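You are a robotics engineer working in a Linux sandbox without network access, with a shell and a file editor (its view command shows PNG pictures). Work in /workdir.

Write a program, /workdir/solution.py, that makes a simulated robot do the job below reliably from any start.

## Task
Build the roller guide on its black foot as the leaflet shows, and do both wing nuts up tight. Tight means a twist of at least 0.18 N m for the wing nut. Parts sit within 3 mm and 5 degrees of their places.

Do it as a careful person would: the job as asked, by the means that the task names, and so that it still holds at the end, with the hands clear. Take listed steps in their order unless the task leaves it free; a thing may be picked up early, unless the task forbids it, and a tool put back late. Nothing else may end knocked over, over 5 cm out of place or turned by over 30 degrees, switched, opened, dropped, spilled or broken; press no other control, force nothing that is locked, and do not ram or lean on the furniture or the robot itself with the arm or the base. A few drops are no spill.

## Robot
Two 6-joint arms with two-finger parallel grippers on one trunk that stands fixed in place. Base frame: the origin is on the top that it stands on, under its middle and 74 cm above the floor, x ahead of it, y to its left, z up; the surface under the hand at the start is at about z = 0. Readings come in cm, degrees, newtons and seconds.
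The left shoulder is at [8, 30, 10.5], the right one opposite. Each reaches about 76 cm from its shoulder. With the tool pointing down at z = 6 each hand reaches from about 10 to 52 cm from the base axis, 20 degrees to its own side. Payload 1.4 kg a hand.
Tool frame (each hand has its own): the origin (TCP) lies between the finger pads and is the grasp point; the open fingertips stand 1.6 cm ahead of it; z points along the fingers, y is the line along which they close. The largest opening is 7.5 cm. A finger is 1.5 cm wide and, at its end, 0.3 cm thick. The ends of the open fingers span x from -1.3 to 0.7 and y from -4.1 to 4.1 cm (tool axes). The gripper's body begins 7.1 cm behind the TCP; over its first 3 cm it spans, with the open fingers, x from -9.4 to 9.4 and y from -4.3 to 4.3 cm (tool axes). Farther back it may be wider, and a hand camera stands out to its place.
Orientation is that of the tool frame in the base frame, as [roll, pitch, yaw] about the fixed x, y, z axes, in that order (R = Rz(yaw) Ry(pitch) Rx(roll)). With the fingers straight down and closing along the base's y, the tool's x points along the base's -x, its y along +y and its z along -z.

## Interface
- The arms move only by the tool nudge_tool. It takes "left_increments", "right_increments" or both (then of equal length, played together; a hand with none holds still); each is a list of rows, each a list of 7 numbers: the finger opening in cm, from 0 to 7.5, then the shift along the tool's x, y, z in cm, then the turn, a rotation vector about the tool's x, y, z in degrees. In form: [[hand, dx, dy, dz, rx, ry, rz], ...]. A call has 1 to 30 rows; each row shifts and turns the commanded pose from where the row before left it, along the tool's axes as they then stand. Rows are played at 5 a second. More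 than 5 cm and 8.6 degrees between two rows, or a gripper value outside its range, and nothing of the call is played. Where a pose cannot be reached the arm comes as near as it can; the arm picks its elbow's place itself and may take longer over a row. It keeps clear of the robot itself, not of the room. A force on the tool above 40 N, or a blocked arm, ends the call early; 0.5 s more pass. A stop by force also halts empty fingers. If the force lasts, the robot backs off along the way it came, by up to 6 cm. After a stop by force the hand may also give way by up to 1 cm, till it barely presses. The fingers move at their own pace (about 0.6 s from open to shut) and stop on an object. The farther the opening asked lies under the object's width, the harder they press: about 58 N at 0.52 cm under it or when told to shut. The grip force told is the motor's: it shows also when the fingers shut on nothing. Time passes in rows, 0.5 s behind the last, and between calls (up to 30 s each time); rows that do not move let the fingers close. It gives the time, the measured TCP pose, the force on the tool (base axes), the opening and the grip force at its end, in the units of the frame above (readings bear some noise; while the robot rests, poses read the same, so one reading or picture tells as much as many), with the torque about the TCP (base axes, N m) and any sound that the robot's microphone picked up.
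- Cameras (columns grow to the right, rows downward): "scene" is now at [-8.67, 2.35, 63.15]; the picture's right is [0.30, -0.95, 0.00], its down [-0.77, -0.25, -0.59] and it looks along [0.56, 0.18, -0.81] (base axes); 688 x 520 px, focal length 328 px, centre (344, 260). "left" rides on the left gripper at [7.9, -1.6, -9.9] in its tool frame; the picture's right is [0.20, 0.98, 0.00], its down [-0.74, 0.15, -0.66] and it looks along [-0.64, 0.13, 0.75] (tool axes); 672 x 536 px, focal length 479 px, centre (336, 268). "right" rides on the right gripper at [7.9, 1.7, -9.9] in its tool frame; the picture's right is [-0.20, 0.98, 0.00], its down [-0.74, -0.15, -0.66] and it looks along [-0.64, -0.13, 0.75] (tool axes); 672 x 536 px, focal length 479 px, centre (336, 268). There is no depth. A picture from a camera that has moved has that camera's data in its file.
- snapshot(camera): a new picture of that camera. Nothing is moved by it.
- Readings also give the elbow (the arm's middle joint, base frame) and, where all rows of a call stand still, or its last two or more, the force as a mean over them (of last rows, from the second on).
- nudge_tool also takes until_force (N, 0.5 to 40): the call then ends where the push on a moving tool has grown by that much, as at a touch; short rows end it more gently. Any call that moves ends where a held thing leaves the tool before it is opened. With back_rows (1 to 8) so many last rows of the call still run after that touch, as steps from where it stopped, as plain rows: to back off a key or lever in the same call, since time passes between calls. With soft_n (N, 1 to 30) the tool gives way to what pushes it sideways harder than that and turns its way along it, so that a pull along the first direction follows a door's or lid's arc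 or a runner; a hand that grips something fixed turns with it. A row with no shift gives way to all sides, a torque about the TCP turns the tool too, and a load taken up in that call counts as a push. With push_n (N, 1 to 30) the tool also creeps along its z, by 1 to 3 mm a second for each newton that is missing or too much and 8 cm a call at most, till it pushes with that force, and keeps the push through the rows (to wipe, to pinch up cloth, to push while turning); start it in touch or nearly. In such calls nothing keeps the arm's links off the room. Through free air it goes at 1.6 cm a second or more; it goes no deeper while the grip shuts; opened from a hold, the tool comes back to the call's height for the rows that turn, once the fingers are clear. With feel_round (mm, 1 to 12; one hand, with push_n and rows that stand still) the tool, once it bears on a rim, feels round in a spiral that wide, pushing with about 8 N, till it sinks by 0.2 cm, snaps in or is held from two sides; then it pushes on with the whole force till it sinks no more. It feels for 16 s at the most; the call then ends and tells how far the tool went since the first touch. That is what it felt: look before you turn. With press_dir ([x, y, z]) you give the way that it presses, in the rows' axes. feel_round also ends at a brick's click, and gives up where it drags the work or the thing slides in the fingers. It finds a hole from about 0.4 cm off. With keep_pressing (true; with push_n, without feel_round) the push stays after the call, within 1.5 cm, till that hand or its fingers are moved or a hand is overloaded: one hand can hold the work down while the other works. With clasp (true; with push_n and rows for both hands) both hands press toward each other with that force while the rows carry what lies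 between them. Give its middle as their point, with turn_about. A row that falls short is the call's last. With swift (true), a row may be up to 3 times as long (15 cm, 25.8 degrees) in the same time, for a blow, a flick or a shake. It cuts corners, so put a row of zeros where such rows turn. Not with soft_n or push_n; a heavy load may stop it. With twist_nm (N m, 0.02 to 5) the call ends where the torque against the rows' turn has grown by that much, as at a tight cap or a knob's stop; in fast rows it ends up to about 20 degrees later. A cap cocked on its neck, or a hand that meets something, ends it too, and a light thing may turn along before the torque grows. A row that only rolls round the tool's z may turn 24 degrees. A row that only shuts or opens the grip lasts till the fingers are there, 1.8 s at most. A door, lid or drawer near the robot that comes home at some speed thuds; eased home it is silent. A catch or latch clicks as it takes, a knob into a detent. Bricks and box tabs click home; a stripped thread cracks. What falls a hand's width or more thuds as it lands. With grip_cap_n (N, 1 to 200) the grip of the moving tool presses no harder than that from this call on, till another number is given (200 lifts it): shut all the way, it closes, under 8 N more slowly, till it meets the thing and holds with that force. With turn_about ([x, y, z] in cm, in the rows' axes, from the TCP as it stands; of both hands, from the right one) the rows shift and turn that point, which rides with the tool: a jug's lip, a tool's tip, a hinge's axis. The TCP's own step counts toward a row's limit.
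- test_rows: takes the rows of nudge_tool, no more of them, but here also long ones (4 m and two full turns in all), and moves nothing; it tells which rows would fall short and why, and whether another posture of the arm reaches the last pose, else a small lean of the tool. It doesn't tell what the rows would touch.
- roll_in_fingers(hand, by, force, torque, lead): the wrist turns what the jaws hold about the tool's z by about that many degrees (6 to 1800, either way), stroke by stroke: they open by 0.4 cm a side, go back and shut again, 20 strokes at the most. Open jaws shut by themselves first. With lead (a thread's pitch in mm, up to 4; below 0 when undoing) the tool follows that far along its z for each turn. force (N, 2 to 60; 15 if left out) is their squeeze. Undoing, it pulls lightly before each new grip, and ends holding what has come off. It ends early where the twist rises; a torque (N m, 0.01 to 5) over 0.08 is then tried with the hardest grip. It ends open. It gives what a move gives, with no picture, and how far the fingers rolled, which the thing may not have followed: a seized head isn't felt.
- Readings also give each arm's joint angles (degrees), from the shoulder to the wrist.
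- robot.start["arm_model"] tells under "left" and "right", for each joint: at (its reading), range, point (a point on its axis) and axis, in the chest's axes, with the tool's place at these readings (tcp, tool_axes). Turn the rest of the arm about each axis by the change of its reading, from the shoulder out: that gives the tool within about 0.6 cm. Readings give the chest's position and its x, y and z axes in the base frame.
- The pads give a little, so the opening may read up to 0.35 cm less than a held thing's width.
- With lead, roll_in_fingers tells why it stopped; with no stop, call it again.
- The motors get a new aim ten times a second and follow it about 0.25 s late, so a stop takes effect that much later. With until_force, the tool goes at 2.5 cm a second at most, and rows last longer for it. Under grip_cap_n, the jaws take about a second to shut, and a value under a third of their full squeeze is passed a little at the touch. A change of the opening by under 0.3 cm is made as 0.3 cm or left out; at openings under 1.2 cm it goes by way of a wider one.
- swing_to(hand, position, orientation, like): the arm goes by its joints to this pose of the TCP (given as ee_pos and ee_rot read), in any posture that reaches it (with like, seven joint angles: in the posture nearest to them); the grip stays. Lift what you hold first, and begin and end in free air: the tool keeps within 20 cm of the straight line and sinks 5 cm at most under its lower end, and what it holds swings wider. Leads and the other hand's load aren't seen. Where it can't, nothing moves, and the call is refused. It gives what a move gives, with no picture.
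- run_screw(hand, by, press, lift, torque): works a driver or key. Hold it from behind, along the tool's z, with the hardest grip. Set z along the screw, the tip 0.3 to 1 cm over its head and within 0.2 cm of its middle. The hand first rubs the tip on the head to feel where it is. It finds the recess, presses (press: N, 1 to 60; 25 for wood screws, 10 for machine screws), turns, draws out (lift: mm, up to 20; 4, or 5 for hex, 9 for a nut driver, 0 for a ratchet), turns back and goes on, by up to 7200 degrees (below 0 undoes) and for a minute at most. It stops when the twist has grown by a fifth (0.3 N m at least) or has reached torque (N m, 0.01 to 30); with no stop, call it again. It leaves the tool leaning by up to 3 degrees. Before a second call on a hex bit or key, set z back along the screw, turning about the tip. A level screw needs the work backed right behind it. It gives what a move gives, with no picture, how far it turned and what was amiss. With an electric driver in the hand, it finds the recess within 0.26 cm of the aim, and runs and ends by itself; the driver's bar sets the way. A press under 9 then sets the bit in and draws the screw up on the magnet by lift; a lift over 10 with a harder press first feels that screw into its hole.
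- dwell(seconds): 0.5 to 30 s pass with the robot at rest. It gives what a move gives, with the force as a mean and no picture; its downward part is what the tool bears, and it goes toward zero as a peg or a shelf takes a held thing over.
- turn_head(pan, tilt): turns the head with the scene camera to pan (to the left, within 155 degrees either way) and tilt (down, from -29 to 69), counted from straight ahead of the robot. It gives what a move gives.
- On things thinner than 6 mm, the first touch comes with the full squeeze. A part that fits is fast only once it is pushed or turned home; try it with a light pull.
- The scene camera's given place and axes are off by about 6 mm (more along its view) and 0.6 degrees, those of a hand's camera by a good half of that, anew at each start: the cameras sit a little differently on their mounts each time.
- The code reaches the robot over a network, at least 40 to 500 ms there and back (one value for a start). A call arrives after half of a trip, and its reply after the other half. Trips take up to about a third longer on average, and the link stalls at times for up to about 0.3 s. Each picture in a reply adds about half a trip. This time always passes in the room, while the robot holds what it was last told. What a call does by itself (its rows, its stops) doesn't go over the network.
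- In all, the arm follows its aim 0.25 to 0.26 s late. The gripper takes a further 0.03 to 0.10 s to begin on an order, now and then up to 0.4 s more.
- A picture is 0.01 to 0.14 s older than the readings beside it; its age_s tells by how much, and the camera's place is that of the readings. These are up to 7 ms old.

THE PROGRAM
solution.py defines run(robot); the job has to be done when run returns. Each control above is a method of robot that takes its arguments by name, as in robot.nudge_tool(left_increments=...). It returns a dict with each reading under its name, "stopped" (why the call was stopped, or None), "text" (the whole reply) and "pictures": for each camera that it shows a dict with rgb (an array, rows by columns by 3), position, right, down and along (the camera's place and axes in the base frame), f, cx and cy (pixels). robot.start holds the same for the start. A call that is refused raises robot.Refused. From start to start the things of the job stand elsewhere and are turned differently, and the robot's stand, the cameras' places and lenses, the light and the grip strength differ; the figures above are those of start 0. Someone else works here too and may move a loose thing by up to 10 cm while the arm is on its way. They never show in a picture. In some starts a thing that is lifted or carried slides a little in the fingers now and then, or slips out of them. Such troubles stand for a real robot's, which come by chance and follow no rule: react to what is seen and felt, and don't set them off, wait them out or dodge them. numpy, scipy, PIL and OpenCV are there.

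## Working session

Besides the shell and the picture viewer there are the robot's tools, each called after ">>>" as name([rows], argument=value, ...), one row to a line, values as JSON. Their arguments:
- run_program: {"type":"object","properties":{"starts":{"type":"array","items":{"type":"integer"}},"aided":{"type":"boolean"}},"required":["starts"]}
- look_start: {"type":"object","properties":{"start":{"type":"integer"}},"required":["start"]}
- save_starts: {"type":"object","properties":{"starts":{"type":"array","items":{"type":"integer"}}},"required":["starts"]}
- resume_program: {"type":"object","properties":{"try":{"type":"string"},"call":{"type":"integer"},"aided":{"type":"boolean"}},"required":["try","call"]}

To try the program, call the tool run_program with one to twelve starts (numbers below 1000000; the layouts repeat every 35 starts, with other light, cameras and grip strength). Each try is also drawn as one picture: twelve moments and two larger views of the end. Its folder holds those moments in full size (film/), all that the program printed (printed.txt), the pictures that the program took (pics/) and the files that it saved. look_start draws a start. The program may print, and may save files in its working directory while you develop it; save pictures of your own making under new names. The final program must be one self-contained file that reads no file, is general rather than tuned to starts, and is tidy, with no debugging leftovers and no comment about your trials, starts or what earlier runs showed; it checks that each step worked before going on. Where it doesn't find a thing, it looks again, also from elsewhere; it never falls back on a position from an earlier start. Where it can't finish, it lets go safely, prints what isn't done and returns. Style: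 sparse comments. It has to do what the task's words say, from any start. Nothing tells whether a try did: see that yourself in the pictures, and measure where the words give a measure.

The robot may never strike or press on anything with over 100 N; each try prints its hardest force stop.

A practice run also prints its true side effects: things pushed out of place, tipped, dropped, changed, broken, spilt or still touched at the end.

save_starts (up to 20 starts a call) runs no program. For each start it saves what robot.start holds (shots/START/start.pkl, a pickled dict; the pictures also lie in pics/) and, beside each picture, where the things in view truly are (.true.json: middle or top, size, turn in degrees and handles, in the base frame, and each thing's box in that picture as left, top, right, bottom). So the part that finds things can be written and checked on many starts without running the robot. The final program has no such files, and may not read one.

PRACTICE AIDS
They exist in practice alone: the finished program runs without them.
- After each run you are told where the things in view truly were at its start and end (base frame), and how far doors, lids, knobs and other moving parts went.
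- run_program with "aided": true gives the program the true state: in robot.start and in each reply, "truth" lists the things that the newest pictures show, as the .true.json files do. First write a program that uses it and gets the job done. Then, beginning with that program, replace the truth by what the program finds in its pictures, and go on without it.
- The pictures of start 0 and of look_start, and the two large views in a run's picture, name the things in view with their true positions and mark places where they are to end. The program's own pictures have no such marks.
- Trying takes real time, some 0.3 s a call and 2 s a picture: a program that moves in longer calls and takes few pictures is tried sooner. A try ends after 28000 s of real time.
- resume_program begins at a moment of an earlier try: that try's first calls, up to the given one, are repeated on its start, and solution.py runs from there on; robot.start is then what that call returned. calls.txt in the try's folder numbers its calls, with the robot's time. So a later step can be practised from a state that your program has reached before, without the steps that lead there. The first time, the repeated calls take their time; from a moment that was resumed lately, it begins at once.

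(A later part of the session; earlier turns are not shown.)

```bash
cd /workdir; cat dev/src/c_belief.py dev/src/d_arm.py
```

```text
# ---------------------------------------------------------------- estimation

class Belief:
    """Mean and covariance of all that is estimated."""

    def __init__(self):
        self.mean, self.cov, self.spare = np.zeros(0), np.zeros((0, 0)), []

    def add(self, sigmas):
        n = len(self.mean)
        self.mean = np.pad(self.mean, (0, len(sigmas)))
        self.cov = np.pad(self.cov, (0, len(sigmas)))
        part = slice(n, len(self.mean))
        self.loosen(part, sigmas)
        return part

    def loosen(self, part, sigmas):
        self.cov[part, part] += np.diag(np.square(sigmas))

    def fade(self, part, kept, sigmas):
        """Keep a share of a part and make up the rest with fresh noise."""
        kept = np.ones(len(sigmas)) * kept
        self.mean[part] *= kept
        self.cov[part] *= kept[:, None]
        self.cov[:, part] *= kept
        self.loosen(part, np.sqrt(1 - kept ** 2) * sigmas)

    def linearised(self, pose_of):
        """A pose that depends on the state, and its derivative."""
        n = len(self.mean)
        poses = pose_of(self.mean + np.vstack([np.zeros(n), 1e-5 * np.eye(n)]))
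        return poses[0], gap(poses[1:], poses[0]).T / 1e-5

    def spread(self, pose_of):
        pose, H = self.linearised(pose_of)
        return pose, H @ self.cov @ H.T

    def update(self, pose_of, fit):
        prior = self.mean
        for _ in range(3):
            pose, H = self.linearised(pose_of)
            PH = self.cov @ H.T
            gain = PH @ np.linalg.inv(np.eye(6) + fit.information @ H @ PH)
            miss = H @ (self.mean - prior) - gap(pose, fit.pose)
            self.mean = prior + gain @ (fit.pull + fit.information @ miss)
        self.cov = self.cov - gain @ fit.information @ PH.T
        self.cov = (self.cov + self.cov.T) / 2

    def redefine(self, part, pose_of):
        """Let a part stand for the error of another pose; gives that pose."""
        pose, H = self.linearised(pose_of)
        G = np.eye(len(self.mean))
        G[part] = H
        self.cov = G @ self.cov @ G.T
        self.mean[part] = 0
        return pose


class Body:
    """A thing with its pose in the frame of its holder: the table (None), an arm or another thing."""

    def __init__(self, belief, kind, pose, sigmas, holder=None, trust=0.0):
        self.belief, self.kind, self.trust = belief, kind, trust
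        self.failures, self.width, self.turned = 0, None, 0.0
        self.part = belief.spare.pop() if belief.spare else belief.add(np.zeros(6))
        self.reset(pose, sigmas, holder)

    @property
    def shape(self):
        return SHAPES[self.kind]

    def local(self, state=None):
        state = self.belief.mean if state is None else state
        return self.origin @ small(state[..., self.part])

    def pose(self, state=None):
        return self.holder.pose(state) @ self.local(state) if self.holder else self.local(state)

    def middle(self):
        return apply(self.pose(), self.shape.middle[None])[0]

    def hand_to(self, holder):
        self.origin = self.belief.redefine(self.part, lambda state: inverse(holder.pose(state)) @ self.pose(state)
                                           if holder else self.pose(state))
        self.holder = holder

    def reframe(self, change):
        """Describe the same thing in another frame in which it looks alike."""
        self.origin = self.belief.redefine(self.part, lambda state: self.local(state) @ change)

    def reset(self, pose, sigmas, holder=None):
        self.origin, self.holder = pose, holder
        self.belief.fade(self.part, 0, np.zeros(6))
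        self.loosen(sigmas)

    def own_axes(self, sigmas):
        """Uncertainties along and about the base's axes, told in the thing's own."""
        return np.sqrt(np.reshape(sigmas, (2, 3)) ** 2 @ self.pose()[:3, :3] ** 2).ravel()

    def loosen(self, sigmas):
        self.belief.loosen(self.part, self.own_axes(sigmas))


def slack(across, up=0.01, tilt=0.1, yaw=0.0):
    """Uncertainty of a standing thing, with the angles in degrees."""
    return np.array([across, across, up, tilt * DEG, tilt * DEG, yaw * DEG])


# ---------------------------------------------------------------- pictures

SEARCH_TOLERANCES = (7.0, 3.5, 1.8)


def sample(image, pixels):
    flat = np.asarray(pixels, np.float32).reshape(len(pixels), -1, 2)
    values = cv2.remap(image, flat, None, cv2.INTER_LINEAR, borderMode=cv2.BORDER_REPLICATE)
    return values.reshape(pixels.shape[:-1] + image.shape[2:])


class Picture:
    def __init__(self, data):
        axes = np.array([data["right"], data["down"], data["along"]]).T
        self.pose = frame(data["position"], turn(turn_vector(axes)))
        self.focal, self.centre = data["f"], np.array([data["cx"], data["cy"]]) - 0.5
        self.rgb = np.asarray(data["rgb"], np.float32)[..., :3]
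        self.size = np.array(self.rgb.shape[1::-1])
        smooth = cv2.GaussianBlur(self.rgb, (0, 0), 0.8)
        self.slopes = [cv2.Sobel(smooth, -1, dx, 1 - dx, ksize=1, scale=0.5) for dx in (1, 0)]
        level = cv2.GaussianBlur(smooth.mean(2), (0, 0), 3)
        self.faint = 1.0 + 0.008 * level
        log = np.log(smooth + 6)
        self.colour = np.dstack([log[..., 0] - log[..., 1], log[..., 2] - log[..., 1], log[..., 1]])
        self.wood = self.wood_colour()
        self.edge_maps = {}

    def wood_colour(self):
        """Log colour (red and blue over green, and green) of the table in this light."""
        pixels = np.mgrid[:self.size[0]:4, :self.size[1]:4].reshape(2, -1).T
        colours = self.colour[pixels[:, 1], pixels[:, 0]]
        red, blue, light = colours.T
        woody = (red - blue > 0.1) & (red < 0.22) & (blue > -0.3) & (light > 4.3)
        near = norm(self.on_plane(pixels, 0) - (25, 0, 0)) < 40
        for chosen in (woody & near, woody):
            if chosen.sum() > 300:
                return np.median(colours[chosen], 0)
        return np.array([0.08, -0.15, 5.1])

    def tint(self, name):
        """How well each pixel has a colour, from 0 to 1."""
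        red, blue, light = np.moveaxis(self.colour - self.wood, -1, 0)
        margins = {"orange": lambda: np.minimum(red - 0.19, -blue - 0.05),
                   "gold": lambda: np.minimum(-blue - 0.13, 0.27 - red),
                   "blue": lambda: blue - red - 0.5,
                   "black": lambda: np.minimum(0.5 - blue + red, np.minimum(-light - 0.3, blue) / 2),
                   "grey": lambda: np.minimum(0.55 - blue + red, np.minimum(0.16 - red, blue + 0.18))}
        return np.clip(0.5 + 10 * margins[name](), 0, 1).astype(np.float32)

    def edge_map(self, tolerance):
        """Nearness to an edge, for eight directions of its normal."""
        if tolerance not in self.edge_maps:
            gx, gy = self.slopes
            xx, yy, xy = (gx * gx).sum(2), (gy * gy).sum(2), (gx * gy).sum(2)
            strength = np.sqrt(np.hypot(xx - yy, 2 * xy)) / self.faint
            angle = np.arctan2(2 * xy, xx - yy) / 2
            u, v = np.meshgrid(*map(np.arange, self.size))
            here, step = np.dstack([u, v]), np.dstack([np.cos(angle), np.sin(angle)])
            crest = (strength > 1.2) & (strength >= np.maximum(sample(strength, here + step),
                                                               sample(strength, here - step)))
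            maps = []
            for k in range(8):
                edges = crest & (np.abs(wrap(angle - k * np.pi / 8, np.pi)) < 0.3)
                maps.append(cv2.distanceTransform((~edges).astype(np.uint8), cv2.DIST_L2, 3))
            for t in SEARCH_TOLERANCES:
                near = np.exp(-np.square(np.minimum(maps, 50) / t))
                self.edge_maps[t] = near - 0.5 * near.mean(0)
        return self.edge_maps[tolerance]

    def on_plane(self, pixels, height):
        """Where rays meet a level plane, going by the camera's given pose."""
        rays = self.rays(pixels) @ self.pose[:3, :3].T
        return self.pose[:3, 3] + rays * (height - self.pose[2, 3]) / np.minimum(rays[..., 2:], -0.01)

    def project(self, points):
        """Pixels of points in the camera's frame."""
        return self.centre + self.focal * points[..., :2] / np.maximum(points[..., 2:], 0.5)

    def rays(self, pixels):
        flat = (np.asarray(pixels) - self.centre) / self.focal
        return np.concatenate([flat, np.ones_like(flat[..., :1])], -1)

    def inside(self, pixels, margin=3):
        return np.all((pixels > margin) & (pixels < self.size - 1 - margin), -1)

    def contrast(self, pixels, normals):
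        """Strength of an edge across each normal, 1 being just noticeable."""
        gx, gy = (sample(slope, pixels) for slope in self.slopes)
        nx, ny = normals[..., :1], normals[..., 1:]
        across, along = norm(gx * nx + gy * ny), norm(gy * nx - gx * ny)
        return np.maximum(across - 0.8 * along, 0) / sample(self.faint, pixels)

    def find_edges(self, pixels, normals, reach):
        """Distance along each normal to the likeliest edge, and its strength."""
        steps = np.arange(-reach - 1, reach + 1.01, 0.5)
        lines = pixels[:, None] + normals[:, None] * steps[:, None]
        side = normals[:, None, ::-1] * (1, -1)
        strength = sum(self.contrast(lines + k * side, normals[:, None]) for k in (-1, 0, 1)) / 3
        a, b, c = strength[:, :-2], strength[:, 1:-1], strength[:, 2:]
        merit = np.sqrt(b) * np.exp(-(steps[1:-1] / reach) ** 2) * (b > a) * (b >= c)
        best = np.arange(len(pixels)), merit.argmax(1)
        a, b, c = a[best], b[best], c[best]
        distance = steps[1:-1][best[1]] + 0.25 * (a - c) / np.minimum(a - 2 * b + c, -1e-6)
        return distance.clip(-reach - 1, reach + 1), b * (merit[best] > 0)


class Outline:
    """What the camera can see of a shape at a pose in the camera's frame."""

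    def __init__(self, picture, shape, pose, screens):
        self.picture = picture
        points, spans, outward, plain = shape.outline(inverse(pose)[:3, 3])
        seen = apply(pose, points)
        pixels = picture.project(seen)
        along = picture.project(apply(pose, points + 0.01 * spans)) - pixels
        weights = 100 * norm(along) * plain
        shown = picture.inside(pixels) & (seen[:, 2] > 2)
        for solid, to_solid in screens:
            shown[shown] = ~solid.hides(apply(to_solid, seen[shown]), to_solid[:3, 3], 0.03)
        self.share = weights[shown].sum() / max(weights.sum(), 1e-9)
        normals = unit(along)[:, ::-1] * (1, -1)
        out = picture.project(apply(pose, points + 0.01 * outward)) - pixels
        normals *= np.where((normals * out).sum(1) < 0, -1, 1)[:, None]
        self.points, self.spans, self.pixels = points[shown], spans[shown], pixels[shown]
        self.normals, self.weights = normals[shown], weights[shown]
        self.length = self.weights.sum()

    def offsets(self, poses):
        moved = self.picture.project(apply(poses, self.points)) - self.pixels
        return (moved * self.normals).sum(-1)

    def agreement(self):
        distance, strength = self.picture.find_edges(self.pixels, self.normals, 2.0)
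        hit = np.exp(-(distance / 1.6) ** 2) * np.clip(strength - 0.3, 0, 1)
        return hit @ self.weights / self.length


def search(picture, shape, expected, cov, tint, rng, count=4000):
    """The likeliest poses, with their merits, among those that a covariance allows."""
    outline = Outline(picture, shape, expected, [])
    if outline.length < 30:
        return []
    chosen = np.searchsorted(np.cumsum(outline.weights), (np.arange(64) + 0.5) / 64 * outline.length)
    points, spans = outline.points[chosen], outline.spans[chosen]
    inner = shape.skin[rng.integers(len(shape.skin), size=16)]
    values, vectors = np.linalg.eigh(cov)
    root = vectors * np.sqrt(values.clip(0))
    J = outline.offsets(expected @ small(1e-3 * root.T)).T[chosen] / 1e-3
    _, motions, basis = np.linalg.svd(J / 8, full_matrices=False)
    root = root @ basis.T
    tries = 1.4 * rng.standard_normal((count, 6)) * (motions > 1)
    for tolerance in SEARCH_TOLERANCES:
        poses = expected @ small(tries @ root.T)
        pixels = picture.project(apply(poses, points))
        along = picture.project(apply(poses, points + spans)) - pixels
        bins = np.round(np.arctan2(along[..., 0], -along[..., 1]) / np.pi * 8).astype(int) % 8
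        u, v = np.moveaxis(pixels.round().clip(0, picture.size - 1).astype(int), -1, 0)
        edges = np.where(picture.inside(pixels), picture.edge_map(tolerance)[bins, v, u], 0.2).mean(1)
        colour = sample(tint, picture.project(apply(poses, inner))).mean(1)
        merits = edges * (0.3 + np.minimum(colour, 0.7)) - 0.004 * (tries ** 2).sum(1)
        order = np.argsort(-merits)
        best = []
        while len(order) and len(best) < 16:
            best.append(order[0])
            order = order[norm((tries[order] - tries[order[0]]) * motions) > tolerance]
        jitter = np.minimum(0.6 * tolerance / (motions + 1e-6), 0.7) * (motions > 0.5)
        tries = np.repeat(tries[best], count // 64, 0)
        tries += jitter * rng.standard_normal(tries.shape)
    return [(merits[i], poses[i]) for i in best[:3]]


class Fit:
    """A shape's pose in the camera's frame, drawn from a guess toward the picture's edges."""

    def __init__(self, picture, shape, expected, cov, screens, guess=None, reaches=(5, 3, 2)):
        shift = np.zeros(6) if guess is None else gap(guess, expected)
        self.pose, self.score, self.length, self.share, self.surprise = expected, 0.0, 0.0, 0.0, 0.0
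        steps = small(1e-4 * np.eye(6))
        for reach in reaches:
            pose = expected @ small(shift)
            outline = Outline(picture, shape, pose, screens)
            if outline.length < 30:
                return
            distance, strength = picture.find_edges(outline.pixels, outline.normals, reach)
            trust = outline.weights * np.clip(strength / 2 - 0.25, 0, 1)
            trust *= min(1 / 6, 120 / outline.length) / max(0.7, reach / 4) ** 2
            # A seventh unknown lets the whole outline swell, as blur and glare make it do.
            J = np.c_[outline.offsets(pose @ steps).T / 1e-4, np.ones(len(trust))]
            wanted = distance + J[:, :6] @ shift
            wide = np.diag(np.full(7, 0.3 ** 2))
            wide[:6, :6] = cov
            answer = np.r_[shift, 0]
            for scale in (reach / 1.5, reach / 2.5, reach / 3.5):
                weights = trust / (1 + ((wanted - J @ answer) / scale) ** 2)
                info = J.T @ (J * weights[:, None])
                answer = wide @ np.linalg.solve(np.eye(7) + info @ wide, J.T @ (weights * wanted))
            shift = answer[:6]
        self.pose = expected @ small(shift)
        self.information = info[:6, :6] - np.outer(info[6, :6], info[6, :6]) / (info[6, 6] + 0.3 ** -2)
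        self.pull = J[:, :6].T @ (weights * (wanted - J @ answer))
        self.surprise = np.sqrt(max(shift @ self.pull, 0))
        outline = Outline(picture, shape, self.pose, screens)
        self.length, self.share = outline.length, outline.share
        self.score = outline.agreement() if outline.length >= 30 else 0.0


# ---------------------------------------------------------------- arms

JOINT_AXES = (2, 1, 1, 1, 0, 2)
FRICTION_LAG = np.array([0.3, 0.62, 0.65, 0.62, 0.58, 0.42]) * DEG
BACKLASH = np.array([0.07, 0.04, 0.04, 0.06, 0.06, 0.08]) * DEG
STIFFNESS = np.array([8000, 8000, 8000, 1000, 1000, 1000])  # N cm for each radian
MOUNT_ERROR = np.array([0.25, 0.25, 0.4, 0.35 * DEG, 0.35 * DEG, 0.35 * DEG])


def link_errors():
    sigmas = np.tile([0.03, 0.03, 0.03, 0.1 * DEG, 0.1 * DEG, 0.1 * DEG], (6, 1))
    sigmas[0] = 1.0, 1.0, 0.7, 0.4 * DEG, 0.4 * DEG, 0
    sigmas[range(6), np.add(JOINT_AXES, 3)] = np.array([1.0, 1.0, 1.5, 3.0, 1.5, 4.0]) * DEG
    return sigmas.ravel()


class Kinematics:
    """One arm, its joints counted from the upright stretched posture, and its estimated errors."""

    def __init__(self, start, name, belief):
        self.name, self.belief = name, belief
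        model = start["arm_model"][name]
        used = [i for i, axis in enumerate(model["axis"]) if any(axis)]
        chest = np.array(start["chest position"])
        points, axes = np.array(model["point"])[used] + chest, np.array(model["axis"])[used]
        tool = frame(model["tcp"] + chest, turn(turn_vector(np.array(model["tool_axes"]).T)))
        points[4] = points[5] = points[4] + axes[4] * ((points[5] - points[4]) @ axes[4])
        self.base = points[0]
        shoulder = points[1] - points[0]
        lengths = norm(np.diff(points, axis=0))[1:]
        self.links = np.array([self.base, (norm(shoulder[:2]), 0, shoulder[2]), *np.outer(lengths, Z),
                               -apply(inverse(tool), points[4:5])[0]])
        now = self.joints(tool)
        signs = np.sign([T[:3, k] @ axis for T, k, axis in zip(self.chain(now), JOINT_AXES, axes)])
        ends = (np.array(model["range"])[used].T - np.array(model["at"])[used]) * DEG * signs + now
        self.low, self.high = ends.min(0), ends.max(0)
        self.errors = belief.add(link_errors())
        self.sag = belief.add(np.array([0.3, 0.4, 0.3, 0.3]) * DEG)
        self.lash = belief.add(BACKLASH)
        self.mount = belief.add(MOUNT_ERROR)
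        self.nominal_mount = inverse(self.read_pose(start)) @ Picture(start["pictures"][name]).pose

    def read_pose(self, reply):
        turned = Rotation.from_euler("xyz", reply[self.name + "_ee_rot"], degrees=True)
        return frame(reply[self.name + "_ee_pos"], turned.as_matrix())

    def chain(self, q, errors=None):
        """Poses of the six joints and of the tool."""
        poses, T = [], np.eye(4)
        for i, axis in enumerate(JOINT_AXES):
            T = T @ frame(self.links[i])
            if errors is not None:
                T = T @ errors[..., i, :, :]
            T = T @ hinge(axis, q[..., i])
            poses.append(T)
        return poses + [T @ frame(self.links[6])]

    def nominal(self, q):
        return self.chain(q)[-1]

    def true(self, q, state=None):
        state = self.belief.mean if state is None else state
        upper, fore, wrist = np.moveaxis(np.cumsum(q[..., 1:4], -1), -1, 0)
        loads = np.stack([np.sin(upper) + np.sin(fore), np.sin(fore) + 0.3 * np.sin(wrist),
                          np.sin(wrist) * np.cos(q[..., 4]), np.cos(wrist) * np.sin(q[..., 4])], -1)
        bent = np.pad(state[..., self.sag] * loads, [(0, 0)] * (max(q.ndim, state.ndim) - 1) + [(1, 1)])
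        errors = small(state[..., self.errors].reshape(state.shape[:-1] + (6, 6)))
        return self.chain(q + bent + state[..., self.lash], errors)[-1]

    def camera_mount(self, state=None):
        state = self.belief.mean if state is None else state
        return self.nominal_mount @ small(state[..., self.mount])

    def joints(self, T):
        """Joint angles for a nominal tool pose; the elbow is straight where it is out of reach."""
        R = T[..., :3, :3]
        wrist = T[..., :3, 3] - R @ self.links[6] - self.base
        azimuth = np.arctan2(wrist[..., 1], wrist[..., 0])
        M = hinge(2, -azimuth)[..., :3, :3] @ R
        slope = np.arctan2(M[..., 0, 2], M[..., 2, 2]) % (2 * np.pi)
        a, b, c = self.links[2:5, 2]
        out = norm(wrist[..., :2]) - self.links[1, 0] - c * np.sin(slope)
        up = wrist[..., 2] - self.links[1, 2] - c * np.cos(slope)
        elbow = np.arccos(np.clip((out ** 2 + up ** 2 - a * a - b * b) / (2 * a * b), -1, 1))
        shoulder = np.arctan2(out, up) - np.arctan2(b * np.sin(elbow), a + b * np.cos(elbow))
        return np.stack([azimuth, shoulder, elbow, slope - shoulder - elbow,
                         np.arcsin(np.clip(-M[..., 1, 2], -1, 1)),
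                         np.arctan2(M[..., 1, 0], M[..., 1, 1])], -1)

    def reach(self, T, rounds=3):
        """Joint readings at which the tool truly has this pose."""
        q = self.joints(T)
        for _ in range(rounds):
            q = self.joints(T @ inverse(self.true(q)) @ self.nominal(q))
        return q

    def room(self, q):
        """Angle left to the nearest end of a joint's range, a stretched elbow counting as one."""
        low = np.maximum(self.low, np.where(np.arange(6) == 2, 10 * DEG, -np.inf))
        return np.minimum(q - low, self.high - q).min(-1)
```

```bash
cd /workdir; cat dev/src/e_motion.py dev/src/f_view.py
```

```text
class Arm(Kinematics):
    """Moves one arm, keeping track of its measured joints (q) and its commanded ones (aim)."""

    def __init__(self, robot, name, belief):
        super().__init__(robot.start, name, belief)
        self.robot, self.grip, self.load, self.aim = robot, OPEN, None, None
        self.q = self.joints(self.read_pose(robot.start))
        self.note(robot.start)

    def note(self, reply):
        before, self.q = self.q, self.joints(self.read_pose(reply))
        self.belief.fade(self.lash, np.exp(-np.abs(self.q - before) / (3 * DEG)), BACKLASH)
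        self.opening = reply[self.name + "_width"]
        self.force = np.array(reply.get(self.name + "_mean force", reply[self.name + "_contact_force"]))
        self.torque = np.array(reply[self.name + "_wrist_torque"])
        self.angles = reply[self.name + "_joint angles"]
        self.stopped = reply["stopped"] or next((key for key in reply if "out of reach" in key), None)

    def pose(self, state=None):
        return self.true(self.q, state)

    def swing(self, q):
        T = self.nominal(q)
        turned = Rotation.from_matrix(T[:3, :3]).as_euler("xyz", degrees=True)
        self.note(self.robot.swing_to(hand=self.name, position=T[:3, 3].tolist(),
                                      orientation=turned.tolist(), like=list(self.angles)))
        self.aim = None if self.stopped else q

    def relax(self):
        """Command the present posture, so that the arm pushes on nothing."""
        if self.aim is None:
            self.swing(self.q)
        else:
            self.play([self.q])

    def play(self, aims, grip=None, **options):
        """Play a row for each aim, and more where a step is too long. False if it was stopped."""
        if self.aim is None:
            self.swing(self.q)
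            self.aim = self.q if self.aim is None else self.aim
        self.grip = self.grip if grip is None else grip
        steps = [self.aim]
        for aim in aims:
            step = gap(self.nominal(aim), self.nominal(steps[-1]))
            count = int(max(norm(step[:3]) / 4.6, norm(step[3:]) / (8.2 * DEG))) + 1
            steps += list(np.linspace(steps[-1], aim, count + 1)[1:])
        poses = self.nominal(np.array(steps))
        rows = np.c_[np.full(len(steps) - 1, self.grip), gap(poses[1:], poses[:-1]) / ([1] * 3 + [DEG] * 3)]
        for chunk in np.array_split(rows, (len(rows) + 29) // 30):
            self.note(self.robot.nudge_tool(**{self.name + "_increments": chunk.tolist()}, **options))
            if self.stopped:
                self.aim = None
                return False
        self.aim = steps[-1]
        return True

    def set_grip(self, grip, **options):
        return self.play([self.q if self.aim is None else self.aim], grip, **options)

    def lead(self, path):
        """The aims that make the joints run along a path in spite of their friction."""
        earlier = np.vstack([self.q] * 3 + [path])[:len(path)]
        return path + FRICTION_LAG * np.tanh((path - earlier) / (0.2 * DEG))

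    def paced(self, path, pace):
        """A path cut into rows of at most so many cm, easing in and out."""
        poses = self.nominal(np.vstack([self.q, path]))
        steps = gap(poses[1:], poses[:-1])
        times = np.r_[0, np.cumsum(np.maximum(norm(steps[:, :3]) / pace, norm(steps[:, 3:]) / (7 * DEG)) + 1e-9)]
        speeds = np.ones(int(times[-1]) + 3)
        speeds[[0, -2, -1]] = 0.5, 0.6, 0.25
        marks = np.cumsum(speeds) / speeds.sum() * times[-1]
        return np.stack([np.interp(marks, times, joint) for joint in np.vstack([self.q, path]).T], 1)

    def follow(self, path, pace=3.5, **options):
        return self.play(self.lead(self.paced(path, pace)), **options)

    def line(self, *poses):
        """The joint path that takes the tool straight from pose to pose."""
        points = []
        for a, b in zip((self.pose(), *poses), poses):
            points.append(a @ small(np.outer(np.linspace(0, 1, 9)[1:], gap(b, a))))
        return self.reach(np.concatenate(points))

    def rates(self, points):
        """Where points of the tool are, and how they move with each joint."""
        places = apply(self.true(self.q + np.vstack([np.zeros(6), 1e-4 * np.eye(6)])), np.atleast_2d(points))
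        return places[0], np.moveaxis(places[1:] - places[0], 0, -1) / 1e-4

    def aim_at(self, points, goals, tolerance):
        """Work the wrist till the shoulder alone would bring points of the tool down on their goals."""
        used = slice(3, 5 if len(points) == 1 else 6)
        for attempt in range(8):
            places, rates = self.rates(points)
            both = np.concatenate([rates, (goals - places)[..., None]], -1)
            both = (both - both[:, :, 1:2] * both[:, 2:] / both[:, 2:, 1:2])[:, :2]
            rates, miss = both[..., :6], both[..., 6]
            if norm(miss).max() < tolerance * (1 + attempt / 8):
                break
            step = np.zeros(6)
            step[used] = np.linalg.lstsq(np.vstack(rates)[:, used], miss.ravel(), rcond=None)[0]
            step[np.abs(step) * np.linalg.norm(rates, axis=1).max(0) < 0.6 * tolerance] = 0
            run_up, lead = np.sign(step) * DEG, np.sign(step) * FRICTION_LAG
            there = self.q + step.clip(-4 * DEG, 4 * DEG)
            self.play([there - run_up - lead] * 2 + [there - share * run_up + lead for share in (0.6, 0.3, 0.1, 0)])
        return norm(miss).max(), attempt

    def sink(self, point, depth):
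        """The path that lowers a point of the tool with the shoulder alone."""
        return self.q + np.outer((0.5, 1), np.eye(6)[1]) * -depth / self.rates(point)[1][0, 2, 1]

    def pushing(self, path, point, force):
        """How far the aims must lie beyond a path for a point of the tool to press down with a force."""
        heights = apply(self.true(path[:, None] + np.vstack([np.zeros(6), 1e-4 * np.eye(6)])), point[None])[..., 0, 2]
        return -force * (heights[:, 1:] - heights[:, :1]) / 1e-4 / STIFFNESS


# ---------------------------------------------------------------- seeing

TINTS = {"foot": "black", "axle": "grey", "washer": "gold", "bush": "orange", "roller": "orange",
         "spacer": "grey", "rail": "grey", "nut": "grey", "stand": "blue", "board": "blue", "tray": "blue",
         "jaws": "black", "leaflet": "grey"}
PLATE = box((-9.6, 1.0), (-6.8, 6.8), (-9.3, -6.6))


class View(Picture):
    """A hand camera's picture, with the arm's posture."""

    def __init__(self, data, arm, opening):
        super().__init__(data)
        self.arm, self.opening = arm, opening
        self.q = arm.joints(self.pose @ inverse(arm.nominal_mount))

    def camera(self, state=None):
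        return self.arm.true(self.q, state) @ self.arm.camera_mount(state)

    def relative(self, body):
        """The body's pose in the camera's frame, as a function of the state."""
        if body.holder is self.arm:
            return lambda state: inverse(self.arm.camera_mount(state)) @ body.local(state)
        return lambda state: inverse(self.camera(state)) @ body.pose(state)

    def jaw(self, side, state=None):
        return inverse(self.arm.camera_mount(state)) @ frame(side * self.opening / 2 * Y)

    def gripper(self):
        """The gripper's solids, each with the camera's pose in its frame."""
        return [(PLATE, self.arm.camera_mount())] + [(solid, inverse(self.jaw(side)))
                                                     for side in FINGERS for solid in FINGERS[side]]

    def screens(self, body, bodies):
        """The solids that may hide a body."""
        if body.kind == "jaws":
            return []
        screens, state = self.gripper(), self.arm.belief.mean
        middle = apply(self.relative(body)(state), body.shape.middle[None])[0]
        to_camera = inverse(self.camera())
        for other in bodies:
            if other is not body:
                pose = self.relative(other)(state) if other.holder is self.arm else to_camera @ other.pose()
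                centre = apply(pose, other.shape.middle[None])[0]
                nearest = middle * np.clip(centre @ middle / (middle @ middle), 0, 1)
                if norm(centre - nearest) < body.shape.radius + other.shape.radius:
                    screens += [(solid, inverse(pose)) for solid in other.shape.solids]
        return screens

    def measure(self, body, bodies, drift=np.zeros(6)):
        """The best fit of a body around its expected pose, from which it may have drifted."""
        expected, cov = body.belief.spread(self.relative(body))
        cov = cov + np.diag(body.own_axes(drift) ** 2)
        screens = self.screens(body, bodies)
        outline = Outline(self, body.shape, expected, [])
        guesses = [expected]
        if outline.length > 30:
            J = outline.offsets(expected @ small(1e-4 * np.eye(6))).T / 1e-4
            if np.average(((J @ cov) * J).sum(1), weights=outline.weights) > 2.0 ** 2:
                guesses += self.candidates(body, expected, cov)
        fits = [Fit(self, body.shape, expected, cov, screens, guess) for guess in guesses]
        return max(fits, key=lambda fit: fit.score * min(1, fit.length / 150) - 0.004 * fit.surprise ** 2)

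    def candidates(self, body, expected, cov):
        rng, tint = np.random.default_rng(0), self.tint(TINTS[body.kind])
        yaws, count = [0.0], 4000
        if cov[5, 5] > (25 * DEG) ** 2:
            yaws, count = np.arange(-90, 90, 15) * DEG, 1500
            narrow = np.diag([1, 1, 1, 1, 1, 6 * DEG / np.sqrt(cov[5, 5])])
            cov = narrow @ cov @ narrow
        found = []
        for yaw in yaws:
            back = np.kron(np.eye(2), turn(-yaw * Z))
            found += search(self, body.shape, expected @ hinge(2, yaw), back @ cov @ back.T, tint, rng, count)
        return [pose for _, pose in sorted(found, key=lambda entry: -entry[0])[:4]]
```

```bash
cd /workdir; cat dev/src/g_space.py dev/src/h_spot.py dev/src/i_plan.py
```

```text
# ---------------------------------------------------------------- room to move

HAND = [box((-10.0, 1.2), (-5.2, 5.2), (-12.5, -6.7)), rod(3.6, -20, -9, -4.45, sides=12)]
CAMERA = Solid(list(itertools.product((-1.9, 1.9), (-1.9, 1.9), (-3.0, 0.4))))
STALK = box((0, 7.9), (-2.8, 2.8), (-13.5, -10.0))
ARM_BASE = [box((-3.8, 3.8), (-10, 10), (0, 0.5)), rod(4, 0, 10.5, sides=12)]
POLE = [rod(5.5, 0, 0.8, sides=12), Solid(circle(3.3, 0, sides=12), circle(3.3, 50, -16, sides=12))]
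TRUNK = rod(3.2, 0, 55, sides=12).skin(1.5)
SOCKET = np.vstack([solid.skin(1.0) for solid in ARM_BASE])
COLUMN = np.vstack([SOCKET, rod(4.5, 10, 40, sides=12).skin(2.0)])
BACKDROP = np.vstack([Solid(leaflet(0), [(18, y, 0) for y in (-21.4, 21.4)]).skin(1.2),
                      np.mgrid[17:18, -80:81:3, 0:52:3].reshape(3, -1).T])
PAD = np.array([0.05, 0, 1.2])
SNUG = 0.8


def finger_corners(opening):
    return np.vstack([solid.corners + side * opening / 2 * Y for side in FINGERS for solid in FINGERS[side]]
                     + [(0, side * opening / 2, 1.6) for side in FINGERS])


def hand_corners(arm, opening):
    return np.vstack([finger_corners(opening), apply(arm.nominal_mount, CAMERA.corners)]
                     + [solid.corners for solid in HAND])


def limbs(arm, q):
    """Middles of balls, 5 cm in radius, that cover the upper arm and then the forearm and wrist."""
    chain = arm.chain(q)
    shoulder, elbow, wrist, knuckle = (T[..., None, :3, 3] for T in chain[1:5])
    shares = np.linspace(0, 1, 7)[:, None]
    return np.concatenate([shoulder + shares * (elbow - shoulder), elbow + shares * (wrist - elbow), knuckle,
                           apply(chain[4], -6 * X[None])], -2)


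def arm_clouds(arm, q, opening):
    """Clouds of points whose hulls cover an arm from its base plate to its finger tips."""
    tool, balls = arm.true(q), limbs(arm, q)
    ball = 5 * unit(np.array(list(itertools.product((-1, 0, 1), repeat=3))))
    hand = [solid.corners + side * opening / 2 * Y for side in FINGERS for solid in FINGERS[side]]
    hand += [solid.corners for solid in HAND + [STALK]] + [apply(arm.nominal_mount, CAMERA.corners)]
    return ([solid.corners + arm.base * (1, 1, 0) for solid in ARM_BASE] + [apply(tool, points) for points in hand]
            + [np.vstack([a + ball, b + ball]) for a, b in zip(balls, balls[1:])])


def hand_distance(arm, points, opening, camera_bonus=0.0):
    """Distance from the hand to points in the tool's frame; the fingers may come nearer than the rest."""
    mirrored = points.copy()
    mirrored[..., 1] = np.abs(points[..., 1]) - opening / 2
    camera = np.minimum(CAMERA.distance(apply(inverse(arm.nominal_mount), points)), STALK.distance(points))
    return np.min([solid.distance(mirrored) + 0.65 for solid in FINGERS[1]]
                  + [solid.distance(points) for solid in HAND] + [camera + camera_bonus], 0)


def clearance(arm, q, opening, obstacles):
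    """For each posture, the least gap between the arm and the table, itself or the obstacles' points."""
    tools, balls, corners = arm.true(q), limbs(arm, q), hand_corners(arm, opening)
    gaps = apply(tools, corners[corners[:, 2] < -4])[..., 2].min(1)
    gaps = np.minimum(gaps, hand_distance(arm, apply(inverse(tools), balls[:, :5]), opening, 2.6).min(1) - 5.2)
    tall = KDTree(obstacles[obstacles[:, 2] > 8])
    for k, tool in enumerate(tools):
        points = apply(inverse(tool), obstacles)
        points = points[norm(points - (-2, 0, -9)) < 17]
        gaps[k] = hand_distance(arm, points, opening).min(initial=gaps[k])
        gaps[k] = min(gaps[k], tall.query(balls[k, 4:])[0].min() - 5)
    return gaps


def route(arm, start, goal, opening, obstacles, height=8.0):
    """A joint path to a posture that rises over all that stands on the table."""
    t = np.linspace(0, 1, 41)[1:, None]
    across = np.clip((t - 0.15) / 0.7, 0, 1)
    bump = np.sin(np.pi / 2 * np.clip(np.minimum(t, 1 - t) / 0.25, 0, 1))
    straight = start + (goal - start) * across ** 2 * (3 - 2 * across)
    corners = hand_corners(arm, opening)
    if arm.load:
        corners = np.vstack([corners, apply(arm.load.local(), arm.load.shape.corners)])
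    ends = np.array([start, goal])
    places, room = arm.true(ends)[:, :2, 3], clearance(arm, ends, opening, obstacles)
    best, best_margin = straight, -np.inf
    detours = itertools.product((0, 4, 8, 13, 20, 30, 45), (0, 20, 45))
    for lift, fold in sorted(detours, key=lambda detour: detour[0] + 1.2 * detour[1]):
        path = straight + bump * DEG * np.array([0, -lift - 0.8 * fold, fold, -0.5 * fold, 0, 0])
        path = path.clip(np.minimum(arm.low + DEG, ends.min(0)), np.maximum(arm.high - DEG, ends.max(0)))
        tools = arm.true(path)
        away = norm(tools[:, None, :2, 3] - places)
        margin = (apply(tools, corners)[..., 2].min(1) - np.minimum(height, 2.5 * away.min(1))).min()
        if margin > best_margin:
            wanted = np.minimum(1.5, (room - 0.3 + 0.2 * away).min(1))
            margin = min(margin, (clearance(arm, path[::2], opening, obstacles) - wanted[::2]).min())
        if margin > best_margin:
            best, best_margin = path, margin
        if margin >= 0:
            break
    return best, best_margin


# ---------------------------------------------------------------- finding things

HOLDERS = ("stand", "board", "tray")
ROUND = ("axle", "washer", "bush", "roller", "spacer")
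NESTS = {"stand": ("axle", [(x, 0, 0.4) for x in STAND_HOLES]),
         "board": ("washer", [(x, -3, 1.7) for x in BOARD_PEGS]),
         "tray": ("spacer", [(x, 0, 0.8) for x in TRAY_PEGS])}
DECKS = {"foot": FOOT_TOP, "stand": 2.2, "board": 0.8, "tray": 0.8}
Sighting = namedtuple("Sighting", "merit kind pose")


def postures(kind):
    """The ways a thing can rest, each as (pose, the yaws worth trying)."""
    radius, _, length = SHAPES[kind].corners.max(0)
    lying = frame((-length / 2, 0, radius)) @ hinge(1, np.pi / 2)
    half = np.arange(0, 180, 12) * DEG
    if kind == "nut":
        return [(np.eye(4), half), (frame((0, 0.85, 0.68)) @ hinge(0, 100 * DEG), np.r_[half, half + np.pi])]
    if kind == "axle":
        return [(lying, half)]
    if kind in ROUND:
        return [(np.eye(4), np.zeros(1))] + [(lying, half)] * (kind != "washer")
    return [(np.eye(4), np.arange(0, 180, 6) * DEG)]


def clouds(kind, pose):
    return [apply(pose, solid.corners) for solid in SHAPES[kind].solids]


def over(thing, pose, point):
    """Whether a point lies above the foot or a holder."""
    return np.all(np.abs(apply(inverse(pose), point[None])[0, :2]) < SHAPES[thing].corners.max(0)[:2])


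def find_leaflet(picture):
    """The likeliest pose of the leaflet in a scene picture, and its merit."""
    red, blue, light = np.moveaxis(picture.colour - picture.wood, -1, 0)
    woody = ((np.abs(red) < 0.06) & (np.abs(blue) < 0.06) & (light > -0.5)).astype(np.float32)
    edges = (np.hypot(*(norm(slope) for slope in picture.slopes)) > 5 * picture.faint).astype(np.float32)
    printed = np.minimum(cv2.GaussianBlur(edges, (0, 0), 2.5) / 0.4, 1) * (1 - woody)

    def on_sheet(across, heights):
        return np.array([(0.58 * z, y, z) for y in across for z in heights])

    across, heights = np.linspace(-19, 19, 9), np.linspace(2, 24.5, 7)
    cues = ((on_sheet(across, heights), printed, 2), (on_sheet((-24.5, 24.5), heights), printed, -1),
            (on_sheet(across, [0.9]), woody, -1), (on_sheet(across, [0]) - 1.5 * X, woody, 1))
    tries = np.mgrid[20:90:2.5, -60:61:3, -70:71:7].reshape(3, -1).T
    for step in (1, 0.3, 0):
        poses = inverse(picture.pose) @ frame(tries * (1, 1, 0)) @ hinge(2, tries[:, 2] * DEG)
        merits = sum(weight * sample(image, picture.project(apply(poses, points))).mean(1)
                     for points, image, weight in cues)
        best = tries[merits.argmax()]
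        tries = best + step * np.mgrid[-3:3:9j, -3:3:9j, -7:7:9j].reshape(3, -1).T
    return merits.max(), standing(*best[:2], 0, best[2] * DEG)


def locate_leaflet(pictures):
    """The leaflet's pose from the picture that shows it best, drawn to its edges."""
    (_, pose), picture = max(((find_leaflet(picture), picture) for picture in pictures), key=lambda entry: entry[0][0])
    shape, cov = SHAPES["leaflet"], np.diag(slack(2.5, 0.3, 1.0, 4) ** 2)
    expected = inverse(picture.pose) @ pose
    guesses = search(picture, shape, expected, cov, np.ones(picture.size[::-1], np.float32), np.random.default_rng(0))
    fit = max((Fit(picture, shape, expected, cov, [], guess) for _, guess in guesses + [(0, expected)]),
              key=lambda fit: fit.score)
    pose = picture.pose @ fit.pose if fit.score > 0.5 else pose
    return standing(*pose[:2, 3], 0, heading(pose))


def swollen(mask, cells):
    disc = cv2.getStructuringElement(cv2.MORPH_ELLIPSE, (2 * cells + 1,) * 2)
    return cv2.dilate(mask.astype(np.uint8), disc) > 0


class TopView:
    """A picture laid onto the table's plane, in which things are spotted by their silhouettes."""

    CELL = 0.15

    def __init__(self, picture, camera, low, high, screens=()):
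        self.eye, self.low = camera[:3, 3], np.asarray(low, float)
        cells = np.dstack(np.meshgrid(*(np.arange(a, b, self.CELL) for a, b in zip(low, high)), [0.0]))
        seen = apply(inverse(camera), cells)
        pixels = picture.project(seen)
        self.shown = picture.inside(pixels, 0) & (seen[..., 2] > 2)
        for solid, to_solid in screens:
            self.shown[self.shown] = ~solid.hides(apply(to_solid, seen[self.shown]), to_solid[:3, 3], 0.25)
        colour = sample(picture.colour - picture.wood.astype(np.float32), pixels)
        change = colour
        for scale in ((0.08, 0.08, 0.5), (0.05, 0.06, 0.2)):
            woody = (norm(change / scale) < 1) & self.shown
            weight = woody[..., None].astype(np.float32)
            sums = cv2.blur(np.dstack([colour * weight, weight]), (45, 45))
            change = colour - sums[..., :3] / (sums[..., 3:] + 0.02)
        red, blue, light = np.moveaxis(change, -1, 0)
        self.odd = (norm(change / (0.06, 0.07, 0.22)) > 1) | ~self.shown
        self.blue = blue - red > 0.48
        self.orange = (red > 0.15) & (red > -0.55 * blue)
        self.gold = (blue < -0.14) & ~self.orange
        self.black = (light < -0.55) & (blue > 0.05) & ~swollen(self.blue, 2)
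        self.grey = self.odd & ~swollen(self.blue | self.orange | self.gold, 2)
        self.white = self.odd & (light > -0.05) & ~self.gold

    def cells(self, points):
        reach = self.eye[2] / np.maximum(self.eye[2] - points[..., 2:], 3)
        return ((self.eye + (points - self.eye) * reach)[..., :2] - self.low) / self.CELL

    def paint(self, canvas, clouds, corner=0, grow=0):
        """Draw the silhouettes of clouds of points."""
        for points in clouds:
            hull = cv2.convexHull((16 * (self.cells(points) - corner)).astype(np.int32))
            cv2.fillConvexPoly(canvas, hull, 1, shift=4)
            if grow:
                cv2.polylines(canvas, [hull], True, 1, int(2 * grow / self.CELL), shift=4)
        return canvas

    def silhouette(self, clouds, grow=0):
        return self.paint(np.zeros(self.shown.shape, np.uint8), clouds, grow=grow) > 0

    def hide(self, clouds, grow):
        self.shown &= ~self.silhouette(clouds, grow)

    def place(self, cell, height):
        """The point at a height that is seen in front of a cell."""
        return self.eye + (np.r_[self.low + self.CELL * cell, 0] - self.eye) * (1 - height / self.eye[2])

    def matches(self, kind, mask, cell, scope, decks):
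        """For each way a thing may rest near a cell, how much of a mask it explains, and the sighting."""
        shape = SHAPES[kind]
        rim = int(max(0.6, 0.25 * shape.radius) / self.CELL)
        for rest, yaws in postures(kind):
            middle = apply(rest, shape.middle[None])[0, 2]
            deck = max([DECKS[thing] for thing, pose in decks
                        if over(thing, pose, self.place(cell, DECKS[thing] + middle))], default=0)
            spot = frame(self.place(cell, deck + middle) - middle * Z)
            half = int(norm(self.cells(apply(spot @ rest, shape.corners)) - cell).max() * 1.15) + rim
            size = (2 * (half + scope) + 1,) * 2
            shown, filled = (cv2.getRectSubPix(np.pad(image, 1).view(np.uint8), size, (cell + 1).tolist(), None, cv2.CV_32F)
                             for image in (self.shown, mask & self.shown))
            for yaw in yaws:
                pose = spot @ hinge(2, yaw) @ rest
                stamp = self.paint(np.zeros((2 * half + 1,) * 2, np.float32), clouds(kind, pose), cell - half)
                hits, area, near = (cv2.matchTemplate(image, pattern, cv2.TM_CCORR) for image, pattern in
                                    ((filled, stamp), (shown, stamp), (filled, np.float32(swollen(stamp, rim)))))
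                merits = hits / (np.maximum(area, 0.5 * area + 0.4 * stamp.sum()) + near - hits)
                _, merit, _, best = cv2.minMaxLoc(merits)
                shift = self.place(cell + best - scope, deck + middle) - self.place(cell, deck + middle)
                merit -= 0.07 * (lean(rest) > 1)
                yield merit ** 2 * hits[best[::-1]], Sighting(merit, kind, frame(shift) @ pose)

    def spot(self, kinds, seeds, mask, areas, least, decks=()):
        """Things that fill the mask around those blobs of seeds whose area lies in a range."""
        _, labels, stats, _ = cv2.connectedComponentsWithStats((seeds & self.shown).view(np.uint8))
        sizes = stats[:, 4] * self.CELL ** 2
        found = []
        for label in np.flatnonzero((sizes > areas[0]) & (sizes < areas[1])):
            blob = (labels == label) & seeds
            around = swollen(blob, 11) & ~swollen(blob, 5)
            if (~self.odd | self.blue)[around].mean() < 0.55 or blob[[0, -1]].any() or blob[:, [0, -1]].any():
                continue
            while (blob & self.shown).sum() * self.CELL ** 2 > areas[0]:
                cells = np.argwhere(blob & self.shown)[:, ::-1]
                cell, scope = cells.mean(0).round(), int(0.3 * np.ptp(cells, axis=0).max()) + 8
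                matches = [match for kind in kinds for match in self.matches(kind, mask, cell, scope, decks)]
                _, best = max(matches, key=lambda match: match[0])
                covered = self.silhouette(clouds(best.kind, best.pose), 0.45)
                if best.merit < least or not (covered & blob & self.shown).any():
                    break
                found.append(best)
                blob &= ~covered
                if best.kind not in DECKS:
                    self.shown &= ~covered
        return found

    def big_things(self):
        """The foot and the holders."""
        laden = swollen(self.blue | self.gold | self.orange, 2)
        found = self.spot(["foot"], self.black, self.odd & ~self.blue, (30, 400), 0.6)
        found += self.spot(HOLDERS, self.blue, laden, (20, 500), 0.5)
        for k, (merit, kind, pose) in enumerate(found):
            if kind == "board":
                pose = max(pose, pose @ hinge(2, np.pi), key=lambda T: self.gold[self.silhouette(
                    [apply(T @ frame(nest), SHAPES["washer"].corners) for nest in NESTS[kind][1]])].sum())
                found[k] = Sighting(merit, kind, pose)
        return found

    def parts(self, decks):
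        """The parts on the table and on the decks, each given as (kind, pose)."""
        found = []
        for thing, pose in decks:
            kind, nests = NESTS.get(thing, (None, ()))
            for nest in nests:
                cloud = clouds(kind, pose @ frame(nest))
                cells = self.silhouette(cloud) & self.shown
                filling = self.gold if kind == "washer" else self.odd & ~self.blue
                merit = filling[cells].sum() / (cells.sum() + 20)
                if merit > (0.3 if thing == "tray" else 0.15):
                    found.append(Sighting(merit, kind, pose @ frame(nest)))
                    self.hide(cloud, 0.45)
        turned = ~swollen(~swollen(self.orange | self.white, 4), 3)
        found += self.spot(["roller", "bush"], self.orange, turned, (0.8, 40), 0.4, decks)
        found += self.spot(["washer"], self.gold, self.gold, (2, 20), 0.45, decks)
        for thing, pose in decks:
            self.hide(clouds(thing, pose), 0.75)
        found += self.spot(["rail"], self.grey, self.grey, (20, 150), 0.55)
        return found + self.spot(["spacer", "nut", "axle"], self.grey, self.grey, (1.1, 25), 0.45)
# ---------------------------------------------------------------- choosing grasps

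Seat = namedtuple("Seat", "kind x top release rest")
SEATS = ([Seat("axle", x, FOOT_TOP, 0.45, 0.4) for x in SOCKETS]
         + [Seat("washer", x, 5.8, 4.4, 1.6) for x in SOCKETS]
         + [Seat("bush", x, 5.8, 4.0, 1.9) for x in SOCKETS]
         + [Seat("roller", x, 5.8, 3.4, 1.9) for x in SOCKETS]
         + [Seat("spacer", x, STUD_TOP, 5.0, 1.6) for x in STUDS]
         + [Seat("rail", 0.0, STUD_TOP, 4.8, 4.8)]
         + [Seat("nut", x, STUD_TOP, 6.1, 6.0) for x in STUDS])
# For each part: how high on it the pads lie, and its width there.
GRIPS = {"axle": (3.7, 0.8), "washer": (0.0, 2.4), "bush": (1.3, 1.4), "roller": (1.0, 3.2),
         "spacer": (1.6, 1.3), "rail": (0.85, 3.0), "nut": (0.55, 1.3)}
OVER_PINS, NUT_OPENING = 7.6, 5.0
SPINS = np.arange(0, 360, 15) * DEG
TILTS = sorted(np.arange(-65, 66, 5) * DEG, key=abs)
Transfer = namedtuple("Transfer", "cost arm flip grasp width goal")


def upright(pose):
    return lean(pose) < 45 * DEG


def flips(kind, pose):
    """The frames in which a part looks alike; a lying tube can be stood on either end."""
    if kind not in ROUND or upright(pose):
        return [np.eye(4)]
    return [np.eye(4), frame(SHAPES[kind].corners[:, 2].max() * Z) @ hinge(0, np.pi)]


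def grasps(kind, pose, tilt):
    """Tool poses in a part's frame that pinch it with level jaws, so far off its axis; and the width."""
    height, width = GRIPS[kind]
    spins = SPINS if kind in ROUND else np.array([0, np.pi])
    if not upright(pose):
        spins = np.arctan2(-pose[2, 1], -pose[2, 0]) + np.array([0, np.pi])
        if kind == "nut":
            height, width = 1.3, 3.2
    tools = pose @ frame(height * Z) @ pointing(spins, tilt) @ frame(-PAD)
    floor = apply(pose, SHAPES[kind].corners)[:, 2].min()
    if kind == "washer" and floor > FOOT_TOP + 0.05:
        floor = 0
    lift = (floor + 0.13 - apply(tools, finger_corners(width))[..., 2].min(1)).clip(0)
    return inverse(pose) @ raised(tools, lift)[lift < 0.65], width


def above(tools, height):
    """Tool poses higher up, and drawn back the more, the more they lean."""
    return frame(height * (Z - 0.25 * tools[..., :3, 2] * (1, 1, 0))) @ tools


def awkwardness(arm, q):
    """A cost for postures that twist the wrist or lie near the end of a joint's range."""
    room = arm.room(q)
    costs = (q[..., 4] / (60 * DEG)) ** 2 + (q[..., 5] / (120 * DEG)) ** 2 + (2 - room / (6 * DEG)).clip(0) ** 2
    return np.where(room > 2.5 * DEG, costs, np.inf)


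def cheapest(arm, stages, opening, obstacles, bound=np.inf, doubt=0.0, least=SNUG):
    """Of several ways, each a row of tool poses, the index and cost of the best one."""
    best = None
    if stages.size:
        q = arm.reach(stages)
        costs = awkwardness(arm, q).max(1) + doubt * np.random.default_rng(int(100 * doubt)).random(len(q))
        for k in np.argsort(costs):
            if costs[k] >= bound:
                break
            space = clearance(arm, q[k], opening, obstacles).min()
            cost = costs[k] + 1.5 * max(2.2 - space, 0) ** 2
            if space > least and cost < bound:
                best, bound = k, cost
    return best, bound


def seat_poses(foot, seat):
    """The poses in which a part may be let go at its seat."""
    return foot @ standing(seat.x, 0, seat.release) @ hinge(2, SPINS[::12] if seat.kind == "rail" else SPINS)


def putting(goals, grasp):
    """For each goal, the tool's poses at it, part way up and clear of the pins."""
    heights = np.outer(np.maximum(OVER_PINS - goals[:, 2, 3], 2.5) if goals[0, 2, 3] > 0.1 else
                       np.full(len(goals), 4.0), (0, 0.4, 1))
    return raised((goals @ grasp)[:, None], heights)


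def stroke_range(arm, foot, x, obstacles):
    """The lowest and highest yaw between which an upright hand can turn the nut on a stud, or None."""
    place = apply(foot, np.array([(x, 0, 6.2 + GRIPS["nut"][0])]))[0]
    bearing = np.arctan2(*(place - arm.base)[1::-1])
    yaws = bearing + np.arange(-130, 131, 5) * DEG
    tools = frame(place) @ pointing(yaws, 0) @ frame(-PAD)
    q, higher = arm.reach(tools), arm.reach(raised(tools, 1.5))
    free = np.minimum(arm.room(q), arm.room(higher)) > 4 * DEG
    free[free] = clearance(arm, q[free], NUT_OPENING, obstacles) > SNUG
    runs = [yaws[list(run)] for ok, run in itertools.groupby(range(len(yaws)), free.__getitem__) if ok]
    longest = max(runs, key=len, default=[])
    if len(longest) < 38:
        return None
    low = np.clip(bearing - 90 * DEG, longest[0], max(longest[0], longest[-1] - 200 * DEG))
    return low, longest[-1]


def best_transfer(arms, kind, pose, goals, obstacles, tilts=TILTS, doubt=0.0):
    """The best way to take a part from a pose to one of its goals, or None. Arms come with their costs."""
    best, bound = None, np.inf
    for tilt, (arm, switch), flip in itertools.product(tilts, arms, flips(kind, pose)):
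        cost = switch + (tilt / (40 * DEG)) ** 2
        if cost >= bound:
            continue
        holds, width = grasps(kind, pose @ flip, tilt)
        tools = pose @ flip @ holds
        k, taking = cheapest(arm, np.stack([tools, above(tools, 2), above(tools, 5)], 1), width + 1.6,
                             obstacles[arm], bound - cost, doubt)
        if k is not None:
            j, giving = cheapest(arm, putting(goals, holds[k]), width + 1.4, obstacles[arm], bound - cost - taking)
            if j is not None:
                bound = cost + taking + giving
                best = Transfer(bound, arm, flip, holds[k], width, goals[j])
    return best
```

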